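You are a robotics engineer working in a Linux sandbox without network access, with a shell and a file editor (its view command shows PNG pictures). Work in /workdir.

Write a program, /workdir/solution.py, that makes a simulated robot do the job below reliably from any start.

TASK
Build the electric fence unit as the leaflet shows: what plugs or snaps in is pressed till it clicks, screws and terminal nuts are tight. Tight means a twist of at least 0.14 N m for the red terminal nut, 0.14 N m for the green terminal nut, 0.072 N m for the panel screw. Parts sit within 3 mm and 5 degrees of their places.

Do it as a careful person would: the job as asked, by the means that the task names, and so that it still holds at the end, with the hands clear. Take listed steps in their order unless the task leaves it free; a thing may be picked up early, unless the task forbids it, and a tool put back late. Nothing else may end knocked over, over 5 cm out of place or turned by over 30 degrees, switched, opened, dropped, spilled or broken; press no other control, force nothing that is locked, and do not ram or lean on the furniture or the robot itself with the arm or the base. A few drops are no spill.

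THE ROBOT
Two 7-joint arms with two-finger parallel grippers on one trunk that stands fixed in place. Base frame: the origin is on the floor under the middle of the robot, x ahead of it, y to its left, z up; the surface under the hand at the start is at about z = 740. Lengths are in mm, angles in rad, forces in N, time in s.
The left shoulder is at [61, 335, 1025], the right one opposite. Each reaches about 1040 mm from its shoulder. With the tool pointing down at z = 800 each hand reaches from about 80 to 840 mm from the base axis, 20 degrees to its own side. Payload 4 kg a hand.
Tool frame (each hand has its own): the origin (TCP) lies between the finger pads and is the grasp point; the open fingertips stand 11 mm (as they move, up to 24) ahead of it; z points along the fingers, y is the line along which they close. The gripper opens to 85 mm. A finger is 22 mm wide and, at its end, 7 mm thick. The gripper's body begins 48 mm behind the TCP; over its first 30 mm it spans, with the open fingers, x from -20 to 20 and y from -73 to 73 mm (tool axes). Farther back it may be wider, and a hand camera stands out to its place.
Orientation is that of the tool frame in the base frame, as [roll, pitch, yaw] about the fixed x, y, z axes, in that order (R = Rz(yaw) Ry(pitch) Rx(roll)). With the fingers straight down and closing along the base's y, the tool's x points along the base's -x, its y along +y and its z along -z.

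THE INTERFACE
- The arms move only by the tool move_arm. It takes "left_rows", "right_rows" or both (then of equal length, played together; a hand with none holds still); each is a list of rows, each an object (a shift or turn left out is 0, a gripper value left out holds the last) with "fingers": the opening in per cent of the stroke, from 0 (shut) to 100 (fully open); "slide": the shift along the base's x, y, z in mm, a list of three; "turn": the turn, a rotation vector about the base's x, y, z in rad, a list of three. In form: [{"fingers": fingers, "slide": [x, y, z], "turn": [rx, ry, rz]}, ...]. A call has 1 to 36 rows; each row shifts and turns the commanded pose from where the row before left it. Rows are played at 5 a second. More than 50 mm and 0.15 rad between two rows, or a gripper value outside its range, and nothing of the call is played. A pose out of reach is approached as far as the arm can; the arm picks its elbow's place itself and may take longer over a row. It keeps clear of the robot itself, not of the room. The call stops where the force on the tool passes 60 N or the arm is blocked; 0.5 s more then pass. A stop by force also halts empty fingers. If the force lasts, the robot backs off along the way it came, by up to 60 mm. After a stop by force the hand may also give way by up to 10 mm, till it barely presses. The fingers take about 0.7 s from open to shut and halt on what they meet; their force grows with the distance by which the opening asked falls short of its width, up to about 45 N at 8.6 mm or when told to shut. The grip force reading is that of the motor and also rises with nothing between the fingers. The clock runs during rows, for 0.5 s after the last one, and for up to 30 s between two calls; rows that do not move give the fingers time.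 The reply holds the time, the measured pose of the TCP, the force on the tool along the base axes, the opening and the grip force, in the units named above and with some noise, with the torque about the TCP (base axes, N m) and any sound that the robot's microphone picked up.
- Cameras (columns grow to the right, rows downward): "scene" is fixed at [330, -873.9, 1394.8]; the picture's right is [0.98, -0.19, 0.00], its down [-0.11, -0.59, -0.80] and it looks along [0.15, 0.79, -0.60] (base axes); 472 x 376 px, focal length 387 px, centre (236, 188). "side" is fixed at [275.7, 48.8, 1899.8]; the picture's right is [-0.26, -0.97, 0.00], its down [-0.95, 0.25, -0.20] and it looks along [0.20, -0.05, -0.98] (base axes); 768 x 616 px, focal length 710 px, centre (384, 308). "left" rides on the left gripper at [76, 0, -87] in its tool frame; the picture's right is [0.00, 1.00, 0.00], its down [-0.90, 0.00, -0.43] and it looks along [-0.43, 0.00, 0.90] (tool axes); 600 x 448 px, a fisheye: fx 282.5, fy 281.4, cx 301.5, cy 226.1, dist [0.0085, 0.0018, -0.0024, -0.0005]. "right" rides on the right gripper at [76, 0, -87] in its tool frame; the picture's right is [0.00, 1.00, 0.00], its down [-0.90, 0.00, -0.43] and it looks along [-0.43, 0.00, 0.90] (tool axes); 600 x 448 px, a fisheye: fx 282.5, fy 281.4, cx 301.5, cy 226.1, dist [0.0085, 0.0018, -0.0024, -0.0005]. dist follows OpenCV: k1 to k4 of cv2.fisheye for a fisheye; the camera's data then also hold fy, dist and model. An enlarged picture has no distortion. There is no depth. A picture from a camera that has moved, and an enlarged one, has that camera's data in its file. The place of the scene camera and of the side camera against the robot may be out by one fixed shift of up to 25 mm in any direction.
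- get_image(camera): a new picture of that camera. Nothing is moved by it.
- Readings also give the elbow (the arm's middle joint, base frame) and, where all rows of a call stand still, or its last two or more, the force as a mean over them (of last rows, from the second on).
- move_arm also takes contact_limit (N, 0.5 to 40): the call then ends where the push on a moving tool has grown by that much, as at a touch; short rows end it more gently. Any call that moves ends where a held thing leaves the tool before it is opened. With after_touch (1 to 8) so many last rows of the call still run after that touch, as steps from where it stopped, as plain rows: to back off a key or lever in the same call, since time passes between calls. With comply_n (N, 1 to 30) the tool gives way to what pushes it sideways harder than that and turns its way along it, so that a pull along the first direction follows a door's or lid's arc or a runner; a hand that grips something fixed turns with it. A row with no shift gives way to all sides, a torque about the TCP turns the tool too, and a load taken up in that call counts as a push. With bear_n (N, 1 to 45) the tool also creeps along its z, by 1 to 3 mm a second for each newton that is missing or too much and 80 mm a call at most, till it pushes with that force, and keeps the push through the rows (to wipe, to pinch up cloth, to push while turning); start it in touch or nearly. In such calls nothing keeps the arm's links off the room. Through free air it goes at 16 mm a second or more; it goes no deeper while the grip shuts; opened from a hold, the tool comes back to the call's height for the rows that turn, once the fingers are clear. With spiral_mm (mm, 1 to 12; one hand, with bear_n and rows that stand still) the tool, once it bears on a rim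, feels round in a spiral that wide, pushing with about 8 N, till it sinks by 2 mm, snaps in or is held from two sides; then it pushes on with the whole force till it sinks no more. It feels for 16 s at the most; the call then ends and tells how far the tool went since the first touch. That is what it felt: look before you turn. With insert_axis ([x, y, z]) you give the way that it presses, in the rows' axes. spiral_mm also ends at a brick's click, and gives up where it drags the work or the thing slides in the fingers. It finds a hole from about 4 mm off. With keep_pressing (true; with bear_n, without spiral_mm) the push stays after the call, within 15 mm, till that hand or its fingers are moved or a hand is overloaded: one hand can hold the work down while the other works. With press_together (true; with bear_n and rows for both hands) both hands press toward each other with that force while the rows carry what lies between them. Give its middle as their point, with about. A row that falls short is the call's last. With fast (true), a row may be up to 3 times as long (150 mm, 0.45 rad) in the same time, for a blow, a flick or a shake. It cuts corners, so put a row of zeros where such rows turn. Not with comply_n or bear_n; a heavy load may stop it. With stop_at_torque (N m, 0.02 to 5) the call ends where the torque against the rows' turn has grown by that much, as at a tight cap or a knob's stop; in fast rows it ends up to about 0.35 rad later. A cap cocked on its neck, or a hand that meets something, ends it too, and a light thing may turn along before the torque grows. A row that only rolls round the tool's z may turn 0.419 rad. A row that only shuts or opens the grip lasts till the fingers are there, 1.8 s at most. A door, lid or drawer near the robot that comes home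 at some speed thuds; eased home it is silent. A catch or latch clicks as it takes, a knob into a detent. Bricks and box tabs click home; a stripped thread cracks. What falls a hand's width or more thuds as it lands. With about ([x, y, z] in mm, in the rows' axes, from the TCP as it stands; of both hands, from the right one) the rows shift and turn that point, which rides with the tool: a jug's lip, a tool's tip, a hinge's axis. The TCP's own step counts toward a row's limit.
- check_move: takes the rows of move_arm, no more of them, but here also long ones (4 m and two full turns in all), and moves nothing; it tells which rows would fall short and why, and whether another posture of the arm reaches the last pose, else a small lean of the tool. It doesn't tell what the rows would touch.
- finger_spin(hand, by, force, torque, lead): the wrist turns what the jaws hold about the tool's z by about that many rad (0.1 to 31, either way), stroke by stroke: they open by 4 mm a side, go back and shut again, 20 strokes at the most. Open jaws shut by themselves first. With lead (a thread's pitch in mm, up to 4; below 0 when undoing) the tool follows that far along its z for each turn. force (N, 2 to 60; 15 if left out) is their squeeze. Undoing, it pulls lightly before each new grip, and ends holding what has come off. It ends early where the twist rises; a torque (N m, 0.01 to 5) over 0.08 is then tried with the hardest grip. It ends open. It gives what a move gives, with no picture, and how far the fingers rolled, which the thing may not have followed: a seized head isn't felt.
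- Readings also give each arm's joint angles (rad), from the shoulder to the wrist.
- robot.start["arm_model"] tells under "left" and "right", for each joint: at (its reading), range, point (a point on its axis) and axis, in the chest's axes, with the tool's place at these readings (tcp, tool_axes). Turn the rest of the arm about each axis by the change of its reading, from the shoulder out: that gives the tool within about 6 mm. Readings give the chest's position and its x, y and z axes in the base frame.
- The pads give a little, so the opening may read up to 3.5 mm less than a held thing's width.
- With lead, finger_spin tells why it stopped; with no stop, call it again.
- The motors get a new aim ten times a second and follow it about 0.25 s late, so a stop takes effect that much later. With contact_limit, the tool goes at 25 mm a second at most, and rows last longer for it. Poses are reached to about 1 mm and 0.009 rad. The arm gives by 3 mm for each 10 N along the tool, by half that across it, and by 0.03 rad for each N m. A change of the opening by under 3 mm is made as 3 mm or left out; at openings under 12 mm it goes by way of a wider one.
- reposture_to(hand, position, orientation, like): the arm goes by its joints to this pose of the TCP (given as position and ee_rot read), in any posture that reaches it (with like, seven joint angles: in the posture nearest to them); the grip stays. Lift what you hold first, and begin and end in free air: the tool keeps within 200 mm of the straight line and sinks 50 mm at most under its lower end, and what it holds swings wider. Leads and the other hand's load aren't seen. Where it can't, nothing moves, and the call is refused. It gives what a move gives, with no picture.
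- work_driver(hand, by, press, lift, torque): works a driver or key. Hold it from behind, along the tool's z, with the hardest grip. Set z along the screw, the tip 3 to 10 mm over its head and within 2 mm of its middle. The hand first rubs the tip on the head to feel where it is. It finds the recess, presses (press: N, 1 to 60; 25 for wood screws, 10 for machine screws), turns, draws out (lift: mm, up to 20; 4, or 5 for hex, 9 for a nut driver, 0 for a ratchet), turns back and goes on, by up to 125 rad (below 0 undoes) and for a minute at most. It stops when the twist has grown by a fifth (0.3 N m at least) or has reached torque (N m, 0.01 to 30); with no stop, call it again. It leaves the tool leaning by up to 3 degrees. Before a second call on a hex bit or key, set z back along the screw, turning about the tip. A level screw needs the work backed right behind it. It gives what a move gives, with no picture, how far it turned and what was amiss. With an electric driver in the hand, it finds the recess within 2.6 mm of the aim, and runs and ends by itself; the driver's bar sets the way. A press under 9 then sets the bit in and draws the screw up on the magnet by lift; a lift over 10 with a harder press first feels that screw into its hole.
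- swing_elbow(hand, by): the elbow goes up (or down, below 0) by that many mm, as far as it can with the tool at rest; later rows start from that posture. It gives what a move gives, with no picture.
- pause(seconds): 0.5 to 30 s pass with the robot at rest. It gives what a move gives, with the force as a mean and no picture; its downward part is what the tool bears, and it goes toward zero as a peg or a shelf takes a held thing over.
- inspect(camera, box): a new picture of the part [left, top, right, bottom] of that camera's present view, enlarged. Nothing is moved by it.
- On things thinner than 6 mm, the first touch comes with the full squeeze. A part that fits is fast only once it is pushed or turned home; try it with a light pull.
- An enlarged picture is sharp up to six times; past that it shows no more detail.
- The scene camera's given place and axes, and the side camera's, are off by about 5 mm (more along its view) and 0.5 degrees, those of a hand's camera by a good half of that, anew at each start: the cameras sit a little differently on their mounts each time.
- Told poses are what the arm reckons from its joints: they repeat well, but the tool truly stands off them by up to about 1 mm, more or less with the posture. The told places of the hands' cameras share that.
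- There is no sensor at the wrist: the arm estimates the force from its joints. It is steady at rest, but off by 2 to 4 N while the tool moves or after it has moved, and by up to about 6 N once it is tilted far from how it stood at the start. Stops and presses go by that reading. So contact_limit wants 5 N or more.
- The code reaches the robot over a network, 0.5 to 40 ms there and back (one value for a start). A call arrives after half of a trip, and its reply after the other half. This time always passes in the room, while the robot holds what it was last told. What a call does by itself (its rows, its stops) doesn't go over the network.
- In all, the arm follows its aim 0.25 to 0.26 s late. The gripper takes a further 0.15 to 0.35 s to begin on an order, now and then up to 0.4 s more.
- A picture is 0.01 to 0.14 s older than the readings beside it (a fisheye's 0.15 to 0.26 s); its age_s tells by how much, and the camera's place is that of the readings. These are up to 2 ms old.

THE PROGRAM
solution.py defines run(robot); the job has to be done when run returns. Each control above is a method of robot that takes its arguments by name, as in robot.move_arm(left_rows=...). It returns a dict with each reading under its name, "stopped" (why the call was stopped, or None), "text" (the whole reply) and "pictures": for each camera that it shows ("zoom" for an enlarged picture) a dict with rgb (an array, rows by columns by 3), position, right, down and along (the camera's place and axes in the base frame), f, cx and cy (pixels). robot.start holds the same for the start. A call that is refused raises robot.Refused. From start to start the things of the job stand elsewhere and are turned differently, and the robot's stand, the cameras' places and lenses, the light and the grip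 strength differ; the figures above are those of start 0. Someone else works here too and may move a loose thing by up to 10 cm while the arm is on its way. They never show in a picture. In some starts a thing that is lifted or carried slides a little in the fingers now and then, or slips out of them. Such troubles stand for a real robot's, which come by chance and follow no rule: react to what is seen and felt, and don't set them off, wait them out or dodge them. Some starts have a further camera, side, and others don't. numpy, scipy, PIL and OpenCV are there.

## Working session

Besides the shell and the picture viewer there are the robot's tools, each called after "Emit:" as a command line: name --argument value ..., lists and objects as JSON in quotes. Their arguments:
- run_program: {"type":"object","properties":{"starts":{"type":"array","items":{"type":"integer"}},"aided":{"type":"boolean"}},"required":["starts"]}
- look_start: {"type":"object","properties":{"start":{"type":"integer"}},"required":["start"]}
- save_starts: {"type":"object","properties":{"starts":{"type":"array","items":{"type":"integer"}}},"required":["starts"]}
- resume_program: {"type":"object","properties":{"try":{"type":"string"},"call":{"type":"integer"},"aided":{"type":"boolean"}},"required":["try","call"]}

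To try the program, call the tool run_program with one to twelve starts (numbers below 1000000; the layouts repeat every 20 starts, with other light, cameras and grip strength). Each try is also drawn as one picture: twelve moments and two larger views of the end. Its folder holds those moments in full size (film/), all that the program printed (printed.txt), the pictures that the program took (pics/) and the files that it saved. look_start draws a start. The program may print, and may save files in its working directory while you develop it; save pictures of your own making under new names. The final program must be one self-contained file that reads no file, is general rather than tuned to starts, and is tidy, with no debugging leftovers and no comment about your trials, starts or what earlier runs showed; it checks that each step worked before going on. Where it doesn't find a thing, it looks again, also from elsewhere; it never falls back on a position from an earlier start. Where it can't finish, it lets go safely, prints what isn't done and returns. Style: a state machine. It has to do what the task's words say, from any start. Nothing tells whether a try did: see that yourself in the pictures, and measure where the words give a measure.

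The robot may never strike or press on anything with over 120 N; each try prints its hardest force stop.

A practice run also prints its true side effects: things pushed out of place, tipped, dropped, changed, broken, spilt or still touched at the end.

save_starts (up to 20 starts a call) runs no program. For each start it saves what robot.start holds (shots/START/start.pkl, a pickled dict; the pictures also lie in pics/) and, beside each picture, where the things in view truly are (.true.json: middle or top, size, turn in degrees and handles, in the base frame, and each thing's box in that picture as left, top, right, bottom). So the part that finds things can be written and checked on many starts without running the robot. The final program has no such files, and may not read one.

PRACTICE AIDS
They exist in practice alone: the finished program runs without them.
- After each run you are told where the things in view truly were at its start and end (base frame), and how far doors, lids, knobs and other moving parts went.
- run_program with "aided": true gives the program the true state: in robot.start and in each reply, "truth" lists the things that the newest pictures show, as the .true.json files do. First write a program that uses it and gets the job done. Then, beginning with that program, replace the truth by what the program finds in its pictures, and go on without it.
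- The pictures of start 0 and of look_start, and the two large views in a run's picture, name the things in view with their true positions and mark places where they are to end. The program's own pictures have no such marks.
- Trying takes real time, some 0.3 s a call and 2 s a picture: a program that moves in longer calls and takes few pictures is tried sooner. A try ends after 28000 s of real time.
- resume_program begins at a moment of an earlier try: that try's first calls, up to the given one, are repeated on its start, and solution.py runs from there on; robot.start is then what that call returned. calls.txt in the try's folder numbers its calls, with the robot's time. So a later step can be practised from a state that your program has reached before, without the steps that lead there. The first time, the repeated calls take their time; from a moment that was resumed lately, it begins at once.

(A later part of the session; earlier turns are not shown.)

```bash
cd /workdir; python3 dev/odd.py 032_start141 032_start142 032_start143 032_start145 032_start146 032_start148 032_start150 032_start152 032_start154 032_start157 2>&1 | cut -c1-220 | head -150; cat dev/lg
```

```text
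--- 032_start141
    siren 305 == withdraw siren
    relay 357 == withdraw relay
    red fuse 378 hidden 0.41
    red fuse 399 == withdraw red fuse
    yellow fuse 420 hidden 0.41
    yellow fuse 441 == withdraw yellow fuse
    panel 507 in hand [0.51 -0.28 -3.5] raw -3.5 [0.11 0.16 0.17] 0.89 0.89
    screw 965 hover [-2.91 -1.03 0.] 0.0 0.0
    screw 965 SETBACK the screw is no longer where it was
    screw 968 == search screw
    screw 988 made out 0.53
    screw 1005 plan left via [543.75 334.39] tilt 77 rough cost 7.4 grasp 4.6 17 lean [-0. 0. 0.] [-0. 0. 0.]
    screw 1044 made out 0.55
    screw 1044 plan left via [547.56 336.44] tilt 79 cost 4.2 grasp 2.6 9.2 lean [-8.07 -2.14 0.] [-6.53 -6.53 0.]
    screw 1054 hover [0.25 0.16 -0.3] 4.8 0.41
    screw 1084 made out 0.48
    screw 1084 sight [-0.73 -2.02 0.01] -1.3 lean 78 0.48
    screw 1084 plan left via [542. 342.] tilt 0 cost 13.7 grasp 4.2 9.2 lean [-30.85 -30.3 0.] [-0. -35. 0.]
    screw 1140 sight [0.85 -1.01 -16.51] 60.3 lean 0 0.76
    black rocker 1687 beside [0.56 -0.41 0.3] 1.0 0.73
    black rocker 1691 == push black rocker
    black rocker 1702 pushed 0.3 True
    display 1849 plan right via [442. 42.] tilt 0 cost 0.8 grasp 0.0 28 lean [-0.11 0.12 0.] [0. 0. 0.]
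    display 1923 in hand [0.13 0.16 -3.64] raw -3.8 [-0.2 0.06 -0.34] 0.98 0.97
    display 1925 SETBACK the left hand was stopped: stopped in row 4 (left hand): the held thing left the tool; the commanded pose is now the measu
    display 1929 == search display
    display 1937 == survey display
    display 1976 == survey display
    display 2027 stock display [608.27 756.99 760.67] 26 180 0.4
    display 2052 made out 0.31
    display 2052 sight [4.18 1.53 0.09] 154.8 lean 179 0.31
    display 2052 SETBACK the display is not where it was thought to be
    display 2084 == search display
    display 2095 == survey display
    display 2135 == survey display
--- 032_start142
    capacitor 178 SETBACK the right hand was stopped: stopped in row 4 (right hand): the held thing left the tool; the commanded pose is now the mea
    capacitor 182 == search capacitor
    board 313 in hand [-0.09 0.16 -2.81] raw -2.9 [0.73 0.18 0.25] 0.88 0.88
    siren 354 in hand [-0.41 -0.7 -2.09] raw -2.2 [0.01 0.42 -0.01] 0.96 0.96
    relay 374 plan right via [482. -58.] tilt 0 cost 4.5 grasp 0.5 22 lean [2. -19.9 0.] [14.14 -14.14 0.]
    relay 414 sight [12.93 13.33 -12.83] 89.9 lean 0 0.9
    yellow fuse 510 hidden 0.41
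    yellow fuse 528 == withdraw yellow fuse
    screw 607 hidden 0.0
    screw ~816.4 it turns too hard, or the strokes slip, at about 0.10 N m', 'fingers rolled': 5.585, 'strokes': 4}
    black rocker 1463 beside [0.46 0.38 0.22] 0.1 0.95
    black rocker 1467 == push black rocker
    black rocker 1479 pushed 0.1 True
    display 1614 plan right via [442. -38.] tilt 0 cost 0.4 grasp 0.0 28 lean [-0.04 -0.07 0.] [0. 0. 0.]
    red nut 1744 parent [-0.82 -1. -2.12] -0.21 0.78
--- 032_start143
    battery 218 SETBACK the left hand was stopped: stopped in row 1 (left hand): the held thing left the tool; the commanded pose is now the measu
    battery 223 == search battery
    battery 243 sight [-0.16 -0.19 -53.7] -58.9 lean 0 0.76
    red fuse 434 == withdraw red fuse
    yellow fuse 457 hidden 0.41
--- 032_start145
    siren 307 == withdraw siren
    siren 330 beside [0.56 0.09 -0.6] 0.7 0.9
    red fuse 383 hidden 0.46
    yellow fuse 419 hidden 0.41
    black rocker 1252 == push black rocker
    black rocker 1261 pushed -0.1 True
    lamp 1395 == withdraw lamp
--- 032_start146
    capacitor 169 plan right direct cost 12.5 grasp 2.8 30 lean [19.09 -23.28 0.] [30. 0.17 0.]
    capacitor 200 verify capacitor [-0.85 0.64 1.81] [0.27 0.18 0.13] 0.92
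    red fuse 363 hidden 0.41
    red fuse 389 == withdraw red fuse
    yellow fuse 410 hidden 0.41
    screw 1226 SETBACK the screw is not yet tight
    black rocker 1297 plan left via [522.06 221.99] tilt 0 rough cost 14.0 grasp 6.3 23 lean [-7.25 -27.05 0.] [-7.25 -27.05 0.]
    black rocker 1333 in hand [-2.04 1.53 9.15] raw 9.5 [7.25 17.35 -7.88] 0.52 0.6
    black rocker 1351 sight [-10.81 2.07 -9.7] 0.5 lean 0 0.86
    black rocker 1404 plan right via [482. -58.] tilt 0 cost 5.9 grasp 1.7 18 lean [13.83 -14.44 0.] [14.14 -14.14 0.]
    black rocker 1449 sight [0.53 0.34 -24.58] -84.4 lean 0 0.82
    display 1613 plan right via [522. 222.] tilt 0 cost 2.4 grasp 0.5 50 lean [-5.98 0.12 0.] [4.24 -4.24 0.]
    display 1704 parent [1.59 0.53 2.24] -0.0 0.72
    display 1704 verify display [-2.47 -0.46 -1.66] [-0.06 0.17 0.03] 1.0
--- 032_start148
    capacitor 165 plan right via [542. 262.] tilt 0 cost 3.6 grasp 0.5 54 lean [-11.83 0.25 0.] [12. -0. 0.]
    relay 381 plan right via [522. 282.] tilt 0 cost 4.0 grasp 0.5 22 lean [8.73 -8.39 0.] [8.49 -8.49 0.]
    relay 432 sight [-0.01 0.02 -30.68] 123.9 lean 0 0.89
    red fuse 514 == withdraw red fuse
    yellow fuse 544 hidden 0.41
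    yellow fuse 569 == withdraw yellow fuse
    yellow fuse 604 parent [-2.77 -0.39 3.32] -1.52 0.75
    panel 640 == withdraw panel
    panel 657 beside [2.46 0.37 -2.38] 1.3 0.69
    panel 662 verify panel [2.12 0.33 -0.71] [0.02 0.18 1.62] 0.88
    screw 690 parent [2.86 1.93 0.22] -0.12 0.96
    red rocker 1470 plan right via [482. -18.] tilt 0 cost 4.4 grasp 0.0 24 lean [-7.51 -18.55 0.] [-0. -20. 0.]
    lamp 1738 == withdraw lamp
--- 032_start150
     97 stock red rocker [763.98 -224.58 740.22] 127 0 0.53
    capacitor 197 verify capacitor [0.16 1.93 1.66] [0.37 -0.23 0.06] 0.85
    red fuse 386 == withdraw red fuse
    yellow fuse 417 hidden 0.41
    yellow fuse ~426.5 {'stopped': 'stopped in row 6 (right hand): the held thing left the tool; the commanded pose is now the measured one', 'heard': 't
    yellow fuse 426 SETBACK the right hand was stopped: stopped in row 6 (right hand): the held thing left the tool; the commanded pose is now the mea
    yellow fuse ~427.8 {'heard': 'thud'}
    yellow fuse 431 == search yellow fuse
    yellow fuse 438 == survey yellow fuse
    yellow fuse 477 == survey yellow fuse
    yellow fuse 528 == survey yellow fuse
    yellow fuse 581 == survey yellow fuse
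--- 032_start152
    transformer 160 == withdraw transformer
    transformer 164 in hand [-0.06 0.13 -6.22] raw -6.2 [0.52 0.35 -0.02] 0.53 0.99
    transformer 176 beside [-0.15 0.02 -1.06] 0.2 0.94
    yellow fuse 418 hidden 0.41
    yellow fuse 440 == withdraw yellow fuse
    panel 481 SETBACK the left hand was stopped: stopped in row 4 (left hand): the held thing left the tool; the commanded pose is now the measu
    panel 499 made out askew 1.0
    panel 499 sight [-1.52 1.85 -39.09] -0.7 lean 0 1.0
    panel 538 hidden 0.92
    red rocker 1152 plan right via [422. -18.] tilt 0 cost 6.0 grasp 1.7 18 lean [11.51 -16.41 0.] [14.14 -14.14 0.]
    display 1404 plan right via [442. 62.] tilt 0 cost 2.4 grasp 0.5 50 lean [5. -3.36 0.] [4.24 -4.24 0.]
--- 032_start154
    transformer 128 plan right direct cost 13.4 grasp 2.0 44 lean [-12.88 -26.99 0.] [30. 0.06 0.]
    transformer 131 hover [0.87 -2.05 -0.] -0.2 0.0
    transformer 131 SETBACK the transformer is no longer where it was
    transformer 134 == search transformer
    board 320 verify board [0.99 -0.78 -1.66] [-0.06 0.06 0.01] 0.84
    red fuse 406 hidden 0.41
    yellow fuse 441 hidden 0.41
    panel 476 plan left via [562. 282.] tilt 0 cost 1.3 grasp 0.0 16 lean [-0.05 0.03 0.] [-0. -0. 0.]
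    panel 516 made out askew 0.88
    panel 555 hidden 0.88
    black rocker 1266 == withdraw black rocker
    black rocker ~1282.1 {'heard': 'pop'}
    black rocker 1284 == push black rocker
    black rocker 1295 pushed -0.0 True
    black rocker 1300 plan right via [482.03 -117.99] tilt 0 rough cost 8.0 grasp 2.9 29 lean [-0. -24. 0.] [16.97 -16.97 0.]
    black rocker 1348 sight [1.04 0.01 -23.38] -9.3 lean 0 0.85
    knob 1388 plan right via [482. -118.] tilt 0 cost 6.5 grasp 0.0 22.2 lean [0.01 -29.89 0.] [15. -25.98 0.]
--- 032_start157
    transformer 135 hover [-2.7 1.6 0.] 11.6 0.0
    transformer 135 SETBACK the transformer is no longer where it was
    transformer 138 == search transformer
    transformer 164 sight [-0.71 0.45 -53.89] 11.7 lean 1 0.82
    capacitor 216 plan left direct cost 13.4 grasp 2.8 30 lean [-29.81 -3.55 0.] [-30. 0.06 0.]
    relay 371 plan right via [542. 262.] tilt 0 cost 3.1 grasp 0.0 22 lean [-10.58 5.67 0.] [8.49 -8.49 0.]
    relay 423 sight [0.52 -0.85 -31.22] 49.9 lean 0 0.86
    yellow fuse 523 hidden 0.41
    panel 555 plan left via [562. 362.] tilt 0 cost 4.4 grasp 0.0 16 lean [19.62 -3.43 0.] [-0. -20. 0.]
    panel 562 hover [-0.25 0.51 0.08] -0.0 0.48
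    panel 596 made out askew 0.87
#!/bin/bash
# lg RUN t0 t1 [all]: log lines between two sim times
python3 - "$@" <<'PY'
import sys,re
r,t0,t1=sys.argv[1],float(sys.argv[2]),float(sys.argv[3]); al=len(sys.argv)>4
t=0
for l in open(f'/workdir/runs/{r}/log.txt'):
    m=re.match(r'\s*~?([\d.]+) ',l)
    if m: t=float(m.group(1))
    if t0<=t<=t1 and (al or not l.startswith('      ~')): print(re.sub(r"'truth': \[.*\]\}\]",'',l.rstrip())[:210])
PY
```

```bash
cd /workdir; python3 dev/odd.py 032_start157 | tail -n +10 | cut -c1-200; dev/lg 032_start148 540 695 all | cut -c1-170
```

```text
    panel 555 plan left via [562. 362.] tilt 0 cost 4.4 grasp 0.0 16 lean [19.62 -3.43 0.] [-0. -20. 0.]
    panel 562 hover [-0.25 0.51 0.08] -0.0 0.48
    panel 596 made out askew 0.87
    panel 632 hidden 0.64
    red rocker 1539 plan right via [542. 262.] tilt 0 cost 3.1 grasp 0.0 24 lean [11.15 -4.42 0.] [8.49 -8.49 0.]
    red rocker 1558 SETBACK the hand was stopped over the red rocker's seat: stopped in row 10 (right hand): the held thing left the tool; the command
    red rocker 1562 == search red rocker
    black rocker 1677 plan right via [562. -338.] tilt 0 cost 4.8 grasp 0.0 24 lean [-0.37 -19.96 0.] [14.14 -14.14 0.]
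    black rocker 1758 == push black rocker
    black rocker 1775 pushed 0.4 True
    display 1885 plan right via [542. 262.] tilt 0 cost 2.7 grasp 0.0 28 lean [-8.55 -8.22 0.] [8.49 -8.49 0.]
    display 1962 in hand [0.15 0.06 -2.25] raw -2.3 [0.01 -0.56 -0.17] 0.97 0.98
540   plan left direct  cost 1.7 grasp 0.0 19 lean [0.24 0.03 0.  ] [0. 0. 0.]
540 == approach yellow fuse
      ~544.5 l [ 516.7 -165.1  825.2] F [-0.3 -0.2  0.8] w 26.7 tw -0.8 q [ 0.6  1.2 -0.9  0.7  0.8  1.4  0.4]
544   hidden 0.41
      ~546.0 l [ 515.7 -164.8  825.1] F [1.1 0.7 1.2] w 26.7 tw -0.7 q [ 0.6  1.2 -0.9  0.7  0.8  1.4  0.4]
      ~547.3 l [ 516.3 -163.9  826. ] F [0.6 0.5 1.4] w 26.7 tw -0.8 q [ 0.6  1.2 -0.9  0.7  0.8  1.4  0.4]
      ~548.6 l [ 515.5 -164.9  824.8] F [ 0.4 -0.6  0.8] w 26.7 tw -0.7 q [ 0.6  1.2 -0.9  0.7  0.8  1.4  0.4]
      ~551.4 l [ 515.9 -164.5  783.7] F [ 0.3 -0.5  2.5] w 26.7 tw -0.8 q [ 0.6  1.3 -0.9  0.8  0.8  1.4  0.4]
551 == take yellow fuse
      ~552.5 l [ 516.  -164.8  785.1] F [-1.2  0.4  2.5] w 19.1 tw -0.8 q [ 0.6  1.3 -0.9  0.8  0.8  1.3  0.4]
      ~553.7 l [ 515.8 -164.2  804.1] F [1.1 0.9 0. ] w 19.1 tw -0.8 q [ 0.6  1.2 -0.9  0.8  0.9  1.4  0.4]
554 == carry yellow fuse
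      ~555.0 l [ 516.1 -165.1  869.9] F [ 0.5 -0.8  0.7] w 19.1 tw -0.8 q [ 0.6  1.2 -0.9  0.7  0.8  1.5  0.5]
      ~558.0 l [649.9  92.3 868.5] F [0.3 0.3 2.2] w 19.1 tw -1.2 q [ 0.1  1.1 -0.9  0.9  0.8  1.4  0.8]
      ~559.7 l [650.5  92.2 842.2] F [ 0.6 -0.2  1.3] w 19.1 tw -1.2 q [ 0.1  1.1 -0.9  1.   0.9  1.4  0.8]
560 == align yellow fuse
      ~560.4 l [650.4  91.8 843. ] F [ 0.6 -0.2  1.4] w 19.1 tw -1.2 q [ 0.1  1.1 -0.9  1.   0.9  1.4  0.8]
560   in hand [-0.16 -1.04 -0.06] raw 0.7 [-0.12  0.41  0.18] 0.99 0.99
560   parent [-0.19  0.2  -0.58] 0.12 0.95
      ~562.5 l [650.5  92.8 842.4] F [0.2 0.5 3.2] w 19.1 tw -1.2 q [ 0.1  1.1 -0.9  1.   0.9  1.4  0.8]
      ~563.8 l [650.   93.2 843.5] F [ 0.3 -1.1  1.5] w 19.1 tw -1.2 q [ 0.   1.1 -0.9  1.   0.9  1.4  0.8]
564 == insert yellow fuse
      ~567.2 l [651.5  92.6 813.9] F [ 1.8 -0.7  3.2] w 19.1 tw -1.2 q [ 0.   1.2 -0.9  1.   0.9  1.3  0.7] {'stopped': "stopped in row 14 (left hand): the force on the t
567   touch 6.5 False
      ~568.9 l [651.2  92.4 812.9] F [-1.7  0.5 17.6] w 19.1 tw -1.2 q [ 0.1  1.2 -0.9  1.   0.9  1.3  0.7]
569   pressed 0 5.5 False [ 0.85 -0.48  5.51]
569 == withdraw yellow fuse
      ~570.4 l [650.9  93.  831.3] F [ 1.2 -0.9  0.6] w 19.1 tw -1.2 q [ 0.1  1.1 -0.9  1.   0.8  1.3  0.8]
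570 == align yellow fuse
      ~571.1 l [650.8  92.8 830.8] F [ 0.6 -0.5  1.2] w 19.1 tw -1.2 q [ 0.1  1.1 -0.9  1.   0.8  1.3  0.8]
571   in hand [ 0.04 -0.06  0.06] raw 0.2 [ 0.18  0.27 -0.02] 0.95 0.95
571   parent [ 0.22  0.06 -0.89] -0.07 0.93
      ~573.1 l [650.   93.1 831.7] F [0.7 0.3 0.3] w 19.1 tw -1.2 q [ 0.1  1.1 -0.9  1.   0.8  1.3  0.8]
573 == insert yellow fuse
      ~575.6 l [651.3  92.6 814.2] F [ 1.1 -0.1  4.4] w 19.1 tw -1.2 q [ 0.1  1.1 -0.9  1.   0.9  1.3  0.8] {'stopped': "stopped in row 10 (left hand): the force on the t
576   touch 7.1 False
      ~577.3 l [650.5  92.9 812.9] F [-3.4  2.8 18.8] w 19.1 tw -1.2 q [ 0.   1.1 -0.9  1.   0.8  1.3  0.8]
577   pressed 0 5.8 False [ 0.22 -0.23  5.85]
      ~594.1 l [648.4  94.4 810.8] F [6.  2.5 7.3] w 18.8 tw -1.2 q [ 0.1  1.1 -0.9  1.1  0.8  1.2  0.8] {'the left tool went since the first touch': [-2.5, 1.4, -2.2]}
      ~596.0 l [648.4  93.9 809.8] F [ 2.   2.2 14.2] w 18.8 tw -1.2 q [ 0.1  1.1 -0.8  1.1  0.8  1.2  0.7]
596   pressed 2.5 2.7 False [-1.88  0.77  2.75]
      ~597.8 l [648.4  91.3 803.8] F [-1.7  3.1 29.1] w 19.1 tw -1.2 q [ 0.1  1.1 -0.8  1.1  0.8  1.2  0.7] {'heard': 'snap'}
598   pressed 28 -3.3 True [-1.88 -1.83 -3.25]
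598 == release yellow fuse
      ~599.7 l [648.7  91.7 804.9] F [ 1.2 -0.7  3.7] w 24.1 tw -1.2 q [ 0.1  1.1 -0.8  1.1  0.8  1.2  0.7]
      ~601.1 l [643.9  91.2 826.2] F [ 2.  -0.2  0.4] w 24.1 tw -1.2 q [ 0.1  1.1 -0.8  1.   0.8  1.3  0.8]
601 == secure yellow fuse
601 == verify yellow fuse
      ~602.0 l [643.7  90.4 852.9] F [1.1 0.5 0.8] w 24.1 tw -1.2 q [ 0.1  1.1 -0.9  1.   0.8  1.3  0.8]
      ~603.6 l [650.2  94.9 870.3] F [ 0.3 -0.7  0.7] w 84.8 tw -1.2 q [ 0.1  1.1 -0.9  0.9  0.7  1.4  0.8]
604   parent [-2.77 -0.39  3.32] -1.52 0.75
604   verify yellow fuse [-0.86  0.62  0.  ] [-0.19 -0.3   0.61] 0.86
604 == choose panel [real 1047 cpu 77 MB 504]
604 == sight panel
      ~607.8 l [ 684.2  376.8 1047.3] F [ 0.5 -1.   1.4] w 84.8 tw 0.0 q [-0.2  0.9 -0.6  0.5  0.5  1.8 -0.2]
608   sight [-0.18  0.18  0.16] -0.0 lean 0 0.8
608 == prepare panel
608   holds 64 52 42
608   plan left direct  cost 1.5 grasp 0.0 16 lean [-0.    0.31  0.  ] [ 0. -0.  0.]
608 == approach panel
      ~612.0 l [ 681.9  131.2 1021.5] F [0.2 2.2 0.8] w 84.8 tw -1.3 q [ 0.1  1.  -0.8  0.5  0.7  1.7  1.1]
      ~618.1 l [701.7 378.9 846.3] F [ 0.7 -1.2  1.2] w 24.1 tw 1.7 q [-0.2  1.  -0.2  0.9  0.2  1.2 -1.8]
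618   hover [ 0.45  0.34 -0.01] 0.0 0.71
      ~619.9 l [701.3 379.2 846. ] F [ 0.9 -1.3  0.7] w 24.1 tw 1.7 q [-0.2  1.  -0.2  0.9  0.2  1.2 -1.8]
      ~621.2 l [701.  378.3 846.7] F [ 1.2 -2.   2.1] w 24.1 tw 1.7 q [-0.2  1.  -0.2  0.9  0.2  1.2 -1.8]
      ~624.4 l [701.1 378.5 799.9] F [ 0.6 -0.4  1.2] w 24.1 tw 1.7 q [-0.2  1.  -0.2  1.   0.2  1.2 -1.8]
624 == take panel
      ~625.5 l [701.1 378.5 799.9] F [ 0.4 -0.7  1.1] w 15.8 tw 1.7 q [-0.2  1.  -0.2  1.   0.2  1.2 -1.8]
      ~626.6 l [701.7 378.8 820.3] F [ 1.4  0.1 -1.9] w 15.8 tw 1.7 q [-0.2  1.  -0.2  0.9  0.2  1.2 -1.8]
627 == carry panel
      ~628.2 l [701.3 378.8 907.2] F [ 1.3  0.9 -3.2] w 15.8 tw 1.7 q [-0.2  0.9 -0.2  0.8  0.2  1.4 -1.8]
      ~634.2 l [686.4  98.9 906. ] F [-0.6  0.9 -1.2] w 15.8 tw -1.2 q [ 0.1  1.1 -0.8  0.7  0.7  1.5  1. ]
      ~635.1 l [687.4  98.9 901.8] F [-0.7  0.1 -1.2] w 15.8 tw -1.2 q [ 0.1  1.1 -0.8  0.7  0.7  1.5  1. ]
635 == align panel
      ~635.8 l [687.4  98.8 901.8] F [-0.6  0.  -1.2] w 15.8 tw -1.2 q [ 0.1  1.1 -0.8  0.7  0.7  1.5  1. ]
636   in hand [-0.08  0.   -0.1 ] raw -0.1 [0.03 0.14 0.05] 0.93 0.91
636 == insert panel
      ~638.8 l [687.2  98.5 882.8] F [-0.6  0.1 -0.4] w 15.8 tw -1.2 q [ 0.1  1.1 -0.8  0.7  0.7  1.5  1. ] {'stopped': "stopped in row 11 (left hand): the force on the t
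639   touch 14.8 False
      ~640.5 l [686.3  98.8 881.6] F [-2.8  0.8  8.7] w 15.8 tw -1.2 q [ 0.1  1.1 -0.8  0.7  0.7  1.5  1. ]
640   pressed 0 13.6 False [-0.65 -0.22 13.59]
640 == withdraw panel
      ~641.6 l [686.2  98.9 894. ] F [-0.6  1.  -2.5] w 15.8 tw -1.2 q [ 0.1  1.1 -0.8  0.7  0.7  1.5  1. ]
642 == align panel
      ~642.4 l [686.3  98.8 894.1] F [-0.6  0.9 -2.4] w 15.8 tw -1.2 q [ 0.1  1.1 -0.8  0.7  0.7  1.5  1. ]
642   in hand [ 0.72 -0.01  0.13] raw 0.1 [ 0.03 -0.88  0.06] 0.88 0.91
      ~644.0 l [686.7  99.  894.1] F [-1.   0.  -2.3] w 15.8 tw -1.2 q [ 0.1  1.1 -0.8  0.7  0.7  1.5  1. ]
      ~645.4 l [686.6  99.2 894.3] F [-0.4  0.7 -2.4] w 15.8 tw -1.2 q [ 0.1  1.1 -0.8  0.7  0.7  1.5  1. ]
645 == insert panel
      ~647.7 l [687.5  98.4 883. ] F [ 0.2  0.3 -0.5] w 15.8 tw -1.2 q [ 0.1  1.1 -0.8  0.7  0.7  1.5  1. ] {'stopped': "stopped in row 9 (left hand): the force on the to
648   touch 15.1 False
      ~649.4 l [687.5  98.4 882.9] F [-2.4  1.5  8.5] w 15.8 tw -1.2 q [ 0.1  1.1 -0.8  0.7  0.7  1.5  1. ]
649   pressed 0 15.0 False [ 0.74 -0.64 15.01]
      ~654.1 l [688.9  99.7 867.3] F [ 2.4 -0.5  0.1] w 15.8 tw -1.2 q [ 0.1  1.1 -0.8  0.8  0.7  1.4  0.9] {'stopped': 'stopped in row 6 (left hand): it sank and bears a
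      ~655.8 l [688.9  99.7 867.3] F [0.  0.9 9.1] w 15.8 tw -1.2 q [ 0.1  1.1 -0.8  0.8  0.7  1.4  0.9]
656   pressed 2.5 -0.6 False [ 2.14  0.66 -0.59]
      ~656.6 l [688.9  99.7 867.3] F [-0.2  1.1  9.6] w 15.8 tw -1.2 q [ 0.1  1.1 -0.8  0.8  0.7  1.4  0.9]
657   in hand [-0.6   0.07 -1.8 ] raw -1.8 [0.22 0.34 0.05] 0.69 0.68
657   beside [ 2.46  0.37 -2.38] 1.3 0.69
657 == release panel
      ~659.2 l [688.9  99.7 867.4] F [0.2 0.1 2.2] w 21.1 tw -1.2 q [ 0.1  1.1 -0.8  0.8  0.7  1.4  0.9]
      ~660.5 l [688.6  99.1 899.5] F [ 1.2 -0.1  0.9] w 21.1 tw -1.2 q [ 0.1  1.1 -0.8  0.7  0.7  1.5  1. ]
660 == secure panel
660 == verify panel
      ~662.3 l [ 679.   131.1 1031.1] F [ 1.7 -0.8  1.5] w 84.8 tw -1.3 q [ 0.1  1.  -0.8  0.5  0.6  1.7  1.1]
662   verify panel [ 2.12  0.33 -0.71] [0.02 0.18 1.62] 0.88
662 == choose screw [real 1149 cpu 79 MB 504]
662 == sight screw
      ~665.3 l [732.1 -27.2 869.2] F [0.4 0.7 0.6] w 84.8 tw -0.0 q [ 0.4  1.2 -0.6  0.5  0.6  1.3 -0.1]
665   sight [-0.3  -1.24  0.03] 0.0 lean 0 0.84
665 == prepare screw
665   holds 14 33 6
      ~670.4 l [ 329.2  600.4 1038.7] F [ 1.  -0.2  1. ] w 84.8 tw -0.0 q [-1.2  0.2 -0.4  1.7  0.1  1.3 -0.1]
670   plan right direct  cost 10.2 grasp 0.0 9 lean [28.97 -7.77  0.  ] [ 20.64 -21.77   0.  ]
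670 == approach screw
      ~674.8 r [788.1 -70.6 810.5] F [-0.1 -0.6 -1.3] w 16.8 tw 1.1 q [ 0.1  1.2 -0.2  0.6 -0.3  1.1  1.3]
675   hover [0.47 1.67 0.06] 0.0 0.83
      ~676.5 r [787.9 -69.4 810.9] F [0.  0.3 1.8] w 16.8 tw 1.1 q [ 0.1  1.2 -0.2  0.6 -0.3  1.1  1.3]
      ~677.8 r [788.8 -69.  809.9] F [0.1 1.2 0.2] w 16.8 tw 1.1 q [ 0.1  1.2 -0.2  0.6 -0.3  1.1  1.3]
      ~680.5 r [788.2 -68.8 772.9] F [-0.6 -0.2 -0.9] w 16.8 tw 1.1 q [ 0.1  1.3 -0.2  0.6 -0.3  1.   1.3]
680 == take screw
      ~681.7 r [788.1 -68.8 772.9] F [-0.6 -0.3 -1. ] w 9.2 tw 1.1 q [ 0.1  1.3 -0.2  0.6 -0.3  1.   1.3]
      ~682.8 r [788.  -68.6 793.7] F [2.  0.8 1.1] w 9.2 tw 1.1 q [ 0.1  1.3 -0.2  0.6 -0.3  1.1  1.3]
683 == carry screw
      ~684.6 r [788.3 -69.4 897. ] F [ 0.1  1.  -1.9] w 9.2 tw 1.1 q [ 0.1  1.2 -0.2  0.5 -0.3  1.3  1.2]
      ~687.6 r [680.9 200.2 896.5] F [-1.1  0.2 -0.5] w 9.2 tw 0.1 q [ 0.8  1.   0.2  0.8 -0.2  0.8  0.2]
      ~688.9 r [682.2 199.3 876.4] F [-0.2  1.1  0.6] w 9.2 tw 0.1 q [ 0.8  1.   0.2  0.8 -0.2  0.8  0.2]
689 == align screw
      ~689.6 r [682.3 199.3 876.7] F [-0.2  1.1  0.6] w 9.2 tw 0.1 q [ 0.8  1.   0.2  0.8 -0.2  0.8  0.2]
690   in hand [ 0.27  0.36 -0.01] raw 0.8 [ 0.25 -0.27  0.08] 0.93 0.89
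690   parent [2.86 1.93 0.22] -0.12 0.96
      ~692.1 r [681.4 200.9 876.8] F [-1.4  1.  -0.5] w 9.2 tw 0.1 q [ 0.7  1.   0.1  0.8 -0.2  0.8  0.2]
      ~693.5 r [681.7 200.9 877.2] F [-1.2  0.  -1.5] w 9.2 tw 0.1 q [ 0.7  1.   0.2  0.8 -0.2  0.8  0.2]
      ~694.8 r [681.7 200.9 875.9] F [-0.7  1.3 -0.5] w 9.2 tw 0.1 q [ 0.7  1.1  0.2  0.8 -0.2  0.8  0.2]
695 == insert screw
```

```bash
cd /workdir; dev/lg 032_start141 1905 1980 | cut -c1-200; ls runs/032_start141/v*display* | head -30; dev/lg 032_start150 408 432 all | cut -c1-200
```

```text
1907   plan left direct  cost 1.3 grasp 0.0 28 lean [ 0.25 -0.14  0.  ] [ 0. -0.  0.]
1907 == approach display
1911   hover [-0.03  0.61 -0.56] 0.2 0.92
1914 == take display
1916 == carry display
1923 == align display
1923   in hand [ 0.13  0.16 -3.64] raw -3.8 [-0.2   0.06 -0.34] 0.98 0.97
1923   parent [ 0.47 -0.07 -0.37] -0.01 0.88
1925 SETBACK the left hand was stopped: stopped in row 4 (left hand): the held thing left the tool; the commanded pose is now the measured one
1925 == recover display
1929 == search display
1937 sighting display [497.06 159.29 753.  ] 75 0.16 doubt 0.2 promise -0.04
1937 sighting display [497.06 159.4  753.01] 75 0.16 doubt 0.2 promise -0.04
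1937 sighting display [618.56 115.15 752.95] 75 0.0 doubt 0.0 promise -0.09
1937 sighting display [498.05 149.22 752.96] 76 0.1 doubt 0.2 promise -0.09
1937 sighting display [498.11 149.25 752.98] 76 0.1 doubt 0.2 promise -0.09
1937 sighting display [568.2  144.84 763.6 ] 75 0.0 doubt 0.0 promise -0.12
1937 sighting display [566.26 181.43 763.6 ] 75 0.0 doubt 0.0 promise -0.13
1937 sighting display [561.32 144.21 763.6 ] 75 0.0 doubt 0.0 promise -0.13
1937 sighting display [560.35 149.94 763.6 ] 75 0.0 doubt 0.0 promise -0.13
1937 sighting display [560.74 182.68 763.6 ] 75 0.0 doubt 0.0 promise -0.13
1937 sighting display [565.57 113.71 763.6 ] 75 0.0 doubt 0.0 promise -0.13
1937 sighting display [567.04 107.26 763.6 ] 75 0.0 doubt 0.0 promise -0.14
1937 sighting display [560.87 111.54 763.6 ] 75 0.0 doubt 0.0 promise -0.14
1937 sighting display [561.52 105.96 763.6 ] 75 0.0 doubt 0.0 promise -0.14
1937 sighting display [565.73  77.48 763.6 ] 75 0.0 doubt 0.0 promise -0.15
1937 sighting display [561.08  73.04 763.6 ] 75 0.0 doubt 0.0 promise -0.16
1937 == survey display
1976 sighting display [ 608.23 -357.89  763.74] 75 0.19 doubt 0.0 promise 0.19
1976 sighting display [499.4  145.25 750.6 ] 180 0.19 doubt 0.2 promise 0.19
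1976 sighting display [ 610.31 -356.84  763.63] 75 0.15 doubt 0.0 promise 0.15
1976 sighting display [497.88 163.06 750.47] 179 0.13 doubt 0.2 promise 0.13
1976 sighting display [393.21 513.33 763.62] 76 0.12 doubt 0.0 promise 0.12
1976 sighting display [497.04 149.09 752.92] 77 0.07 doubt 0.2 promise 0.07
1976 sighting display [497.22 149.34 752.94] 76 0.07 doubt 0.2 promise 0.07
1976 sighting display [495.62 160.02 753.09] 77 0.06 doubt 0.2 promise 0.06
1976 sighting display [594.89  94.21 763.6 ] 75 0.0 doubt 0.0 promise 0.0
1976 sighting display [598.63 142.83 763.6 ] 75 0.0 doubt 0.0 promise 0.0
1976 sighting display [597.03 179.12 763.6 ] 75 0.0 doubt 0.0 promise 0.0
1976 sighting display [564.69 112.68 763.6 ] 75 0.0 doubt 0.0 promise 0.0
1976 sighting display [565.08 149.17 763.6 ] 75 0.0 doubt 0.0 promise 0.0
1976 sighting display [556.83 129.75 763.6 ] 75 0.0 doubt 0.0 promise 0.0
1976 sighting display [563.13  93.05 763.6 ] 75 0.0 doubt 0.0 promise 0.0
1976 sighting display [556.27 166.5  763.6 ] 75 0.0 doubt 0.0 promise 0.0
1976 sighting display [557.06  92.95 763.6 ] 75 0.0 doubt 0.0 promise 0.0
1976 sighting display [563.67 186.28 763.6 ] 75 0.0 doubt 0.0 promise 0.0
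1976 sighting display [601.29 729.88 763.52] 76 -0.01 doubt 0.2 promise -0.01
1976 sighting display [ 645.74 -449.1   752.91] 76 -0.1 doubt 0.2 promise -0.1
1976 sighting display [844.6  -30.46 750.17] 179 -0.11 doubt 0.2 promise -0.11
1976 == choose display [real 3522 cpu 145 MB 506]
1976 == survey display
runs/032_start141/v226_sight_display.vw
runs/032_start141/v227_hover_display.vw
runs/032_start141/v228_held_display.vw
runs/032_start141/v229_slant_display.vw
runs/032_start141/v230_slant_display.vw
runs/032_start141/v231_slant_display.vw
runs/032_start141/v232_sight_display.vw
runs/032_start141/v233_hover_display.vw
runs/032_start141/v234_held_display.vw
runs/032_start141/v235_parent_display.vw
runs/032_start141/v236_parent_display.vw
runs/032_start141/v237_search_display.vw
runs/032_start141/v238_search_display.vw
runs/032_start141/v239_search_display.vw
runs/032_start141/v240_search_display.vw
runs/032_start141/v241_survey_display.vw
runs/032_start141/v242_survey_display.vw
runs/032_start141/v243_survey_display.vw
runs/032_start141/v244_survey_display.vw
runs/032_start141/v245_survey_display.vw
runs/032_start141/v246_survey_display.vw
runs/032_start141/v247_survey_display.vw
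runs/032_start141/v248_survey_display.vw
runs/032_start141/v249_survey_display.vw
runs/032_start141/v250_survey_display.vw
runs/032_start141/v251_survey_display.vw
runs/032_start141/v252_survey_display.vw
runs/032_start141/v253_survey_display.vw
runs/032_start141/v254_survey_display.vw
runs/032_start141/v255_survey_display.vw
408 == secure red fuse
408 == verify red fuse
      ~408.2 r [649.7 -42.3 845.6] F [0.5 0.2 0.6] w 23.6 tw 1.1 q [ 0.3  1.1 -0.6  0.8  0.6  1.4  0.8]
      ~409.9 r [651.5 -39.3 870.6] F [0.  0.7 0.8] w 85.2 tw 1.1 q [ 0.2  1.1 -0.7  0.8  0.6  1.4  0.8]
410   parent [-0.02  0.39 -1.04] 0.41 0.92
410   verify red fuse [ 0.18  0.24 -0.  ] [-0.26  0.02 -1.31] 0.92
410 == choose yellow fuse [real 746 cpu 59 MB 510]
410 == sight yellow fuse
      ~413.6 r [ 473.5 -317.3  883.4] F [0.2 1.3 0.6] w 85.2 tw 0.0 q [-0.3  0.5 -0.4  1.9  0.2  0.9 -0.2]
414   sight [0.01 0.55 0.56] -0.9 lean 0 0.94
414 == prepare yellow fuse
414   holds 70 70 50
414   plan right direct  cost 0.8 grasp 0.0 19 lean [-0.02  0.01  0.  ] [-0. -0.  0.]
414 == approach yellow fuse
      ~417.2 r [ 517.1 -313.3  824.5] F [ 0.   0.7 -0.2] w 27.6 tw 1.5 q [-0.4  0.8 -0.8  1.8  0.7  0.9  1. ]
417   hidden 0.41
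      ~418.6 r [ 516.3 -314.1  824.6] F [ 0.3  1.1 -0.1] w 27.6 tw 1.5 q [-0.4  0.8 -0.8  1.8  0.7  0.9  1. ]
      ~421.3 r [ 516.3 -313.5  785.2] F [1.1 1.3 0.9] w 27.6 tw 1.5 q [-0.4  0.8 -0.7  1.8  0.7  0.8  0.9]
421 == take yellow fuse
      ~422.4 r [ 516.4 -313.5  785.3] F [1.  1.  1.4] w 18.9 tw 1.5 q [-0.4  0.8 -0.7  1.8  0.7  0.8  0.9]
      ~423.5 r [ 516.7 -313.7  805.5] F [-0.4 -0.5 -0.4] w 18.9 tw 1.5 q [-0.4  0.8 -0.7  1.8  0.7  0.8  0.9]
424 == carry yellow fuse
      ~424.8 r [ 516.1 -313.4  869.3] F [ 1.1  0.  -0.2] w 18.9 tw 1.5 q [-0.5  0.7 -0.8  1.7  0.6  1.   1. ]
      ~426.5 r [ 591.3 -171.2  868.8] F [ 0.1 -0.3  0.3] w 0.0 tw 1.3 q [-0.1  0.9 -0.7  1.3  0.6  1.2  0.9] {'stopped': 'stopped in row 6 (right hand): the held thing left the tool; the commanded pos
426 SETBACK the right hand was stopped: stopped in row 6 (right hand): the held thing left the tool; the commanded pose is now the measured one
426 == recover yellow fuse
      ~427.8 r [ 591.  -171.3  868.8] F [ 0.6 -0.7  0.3] w 0.0 tw 1.3 q [-0.1  0.9 -0.7  1.3  0.6  1.2  0.9] {'heard': 'thud'}
      ~429.1 r [ 591.1 -171.3  868.8] F [ 0.6 -0.7  0.2] w 23.9 tw 1.3 q [-0.1  0.9 -0.7  1.3  0.6  1.2  0.9]
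      ~430.6 r [ 591.1 -171.   918.9] F [ 1.9 -0.6  0.1] w 23.9 tw 1.3 q [-0.1  0.8 -0.8  1.3  0.6  1.3  0.9]
431 == search yellow fuse
```

```bash
cd /workdir/dev; cat tins.py; python3 tins.py '03[0-2]_*' "red fuse" "yellow fuse" 2>&1 | cut -c1-200 | head -120
```

```text
"""tins.py PATTERN kinds: table of insertions"""
import re,glob,sys,pickle,numpy as np
np.set_printoptions(precision=1,suppress=True,linewidth=200,sign=' ')
def vec(s): return np.array([float(x) for x in re.search(r'\[(.*?)\]',s).group(1).split()])
for kind in sys.argv[2:]:
  print('=====',kind)
  for run in sorted(glob.glob('runs/'+sys.argv[1])):
    L=open(run+'/log.txt').read().split('\n'); step=''; tools={}
    helds=sorted(glob.glob(run+'/v*_held_*'),key=lambda f:int(re.search(r'/v(\d+)',f).group(1))); k=-1; out=None
    for l in L:
        if l.startswith('      ~'):
            m=re.search(r"'heard': '(.*?)'",l)
            if m and out: out+=' H:'+m.group(1)
            hand=l.split()[1]; continue
        w=l.split()
        if len(w)<2: continue
        if w[1]=='==':
            step=' '.join(w[3:5])
            if w[2] in('verify','withdraw','sight','recover','tighten') and out:
                if kind in step and 'pressed' in out: print(run[-2:],hand,out,w[2] if w[2]!='verify' else '')
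                out=None
            if w[2]=='push' and out: out+=' PUSH'
        elif w[1:3]==['in','hand']:
            k+=1
            if k<len(helds):
                d=pickle.load(open(helds[k],'rb')); R=d['tool'][:3,:3]
            if out is None: out=f"{step[:7]:7} lean {np.degrees(np.arccos(-R[2,2])):2.0f} hand {R.T@vec(l)} raw {float(l.split('raw')[1].split()[0]):4.1f} sw {R.T@vec(l.split('raw')[1])}"
        elif w[1]=='parent' and out: out+=f" par z{vec(l)[2]:4.1f} {w[-1]:4}"
        elif w[1]=='touch' and out: out+=f" touch {w[2]:>4}"
        elif w[1]=='pressed' and out: v=vec(l); out+=f" pressed{w[2] if w[2]!='0' else ''} {(R.T@(v*(1,1,0)))[:2]} {w[3]}"
===== red fuse
===== yellow fuse
```

```bash
cd /workdir; sed -n 40,62p src/s20_models.py; sed -n 80,139p src/s20_models.py
```

```text
                  turned([(27.7, 35), (27.7, 36.3)], "yellow"), turned([(8, 35), (8, 36.4)], "black")])


def board_model():
    solids = [box(56, 110, 0, 2, "green"), box(28, 16, 2, 31.5, "metal", (0, 2.9)),
              box(12, 22, 2, SOCKET_TOP, "orange", (0, 33.9)), box(22, 11, 2, SOCKET_TOP, "red", (0, -22)),
              box(22, 11, 2, SOCKET_TOP, "yellow", (0, -43))]
    solids += [turned([(7.5, 2), (7.5, 13)], "any", at, "none", 8) for at in ((21, 33), (-22, 42), (-17, 17), (19, -31))]
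    return Model(solids, [circle(2.8, 2, (x, y), 10) for x in (24, -24) for y in (51, -51)])


def plug(sx, sy, height, colour):
    """A plug's foot, with its chamfer."""
    return Solid(np.vstack([rectangle(sx - 2.4, sy - 2.4, 0), rectangle(sx, sy, 1.2), rectangle(sx, sy, height)]), colour)


def fuse_model(colour):
    return Model([rounded_box(19, 5, 7, 21, 1.0, colour), plug(14, 3.4, 7, "any")])


def relay_model():
    return Model([rounded_box(22, 22, 7, 29, 0.9, "orange"), plug(4.2, 14.2, 7, "any")])


def rocker_model(colour):
    halves = [Solid([(x, y, z) for y in (7.2, -7.2) for x, z in ((0, 17), (0, 21.2), (end, 17), (end, 23.7))], colour)
              for end in (10.5, -10.5)]
    return Model([plug(19.2, 13.2, 13, "black"), rounded_box(24, 18, 13, 17.7, 0.7, "black"), *halves])


def knob_model():
    return Model([turned([(22.5, 0), (21.8, 16.2)], "grey"), turned([(13.8, 16), (13.8, 16.8)], "grey"),
                  turned([(6, -0.05), (6, 1)], "black", sides=12)])


def lamp_model():
    return Model([turned([(9.6, 0), (12, 1.2), (12, 11)], "black"),
                  turned([(15, 11), (18, 12.2), (18, 13.8), (15, 15)], "any"),
                  turned([(11, 15), (15, 17.5), (15, 22), (9, 25)], "amber")])


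def display_model():
    return Model([plug(22, 44, 12, "black"), rounded_box(28, 50, 12, 20.3, 0.8, "black"), box(19.2, 42, 19, 20.8, "red")])


def nut_model(colour):
    return Model([turned([(19.8, 0), (19.8, 4.5)], colour),
                  turned([(19.8, 4.5), (25.8, 7), (25.8, 19), (21.8, 21)], colour)])


def tip_length(opening):
    """How far the fingertips stand ahead of the TCP."""
    return math.sqrt(57.15 ** 2 - (opening / 2 - 5.1) ** 2) - 32.2


@functools.lru_cache(None)
def gripper_model(opening, with_body=True):
    """The hand in its tool frame."""
    tip, inner = tip_length(opening), opening / 2
    solids = []
    for side in (1, -1):
        def piece(half_width, outline):
            return Solid([(x, side * y, z) for x in (half_width, -half_width) for y, z in outline], "black")
        solids += [piece(11, [(inner, tip), (inner + 7.5, tip), (inner + 12.7, tip - 5), (inner + 13.3, tip - 41), (inner, tip - 41)]),
                   piece(13.5, [(inner + 3, tip - 38), (inner + 14, tip - 38.5), (inner + 29, tip - 46), (inner + 33.5, tip - 53), (inner + 3, tip - 56)]),
                   piece(19.5, [(inner + 2, tip - 48), (inner + 14, tip - 48), (20, -90), (6, -80)]),
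                   piece(13.5, [(inner + 33.5, tip - 53), (inner + 18, tip - 48), (30, -95), (63 + 0.12 * opening, -64 - 0.28 * opening), (66, -100)])]
    if with_body:
        solids += [box(40, 76, -92, -48, "black"), turned([(80, -150), (80, -92)], "black", sides=8), box(19, 32, -118, -80.5, "black", (-45, 0)),
                   box(66, 50, -120, -80, "black", (68, 0)), box(130, 110, -330, -130, "white", (17, 0))]
    return Model(solids)


@functools.lru_cache(None)
def gripper_points(opening):
    """Points on the hand's edges, and which of them lie behind the fingers' ends."""
    points = gripper_model(opening).edge_points(4.0)
    return points, points[:, 2] < tip_length(opening) - 25


EMPTY_HOUSING = housing_model(with_inside=True)
RELAY_BODY, RELAY_BLADE = (Model([solid]) for solid in relay_model().solids)
RACK = Model([box(42, 216, 0, 16, "wood")])
```

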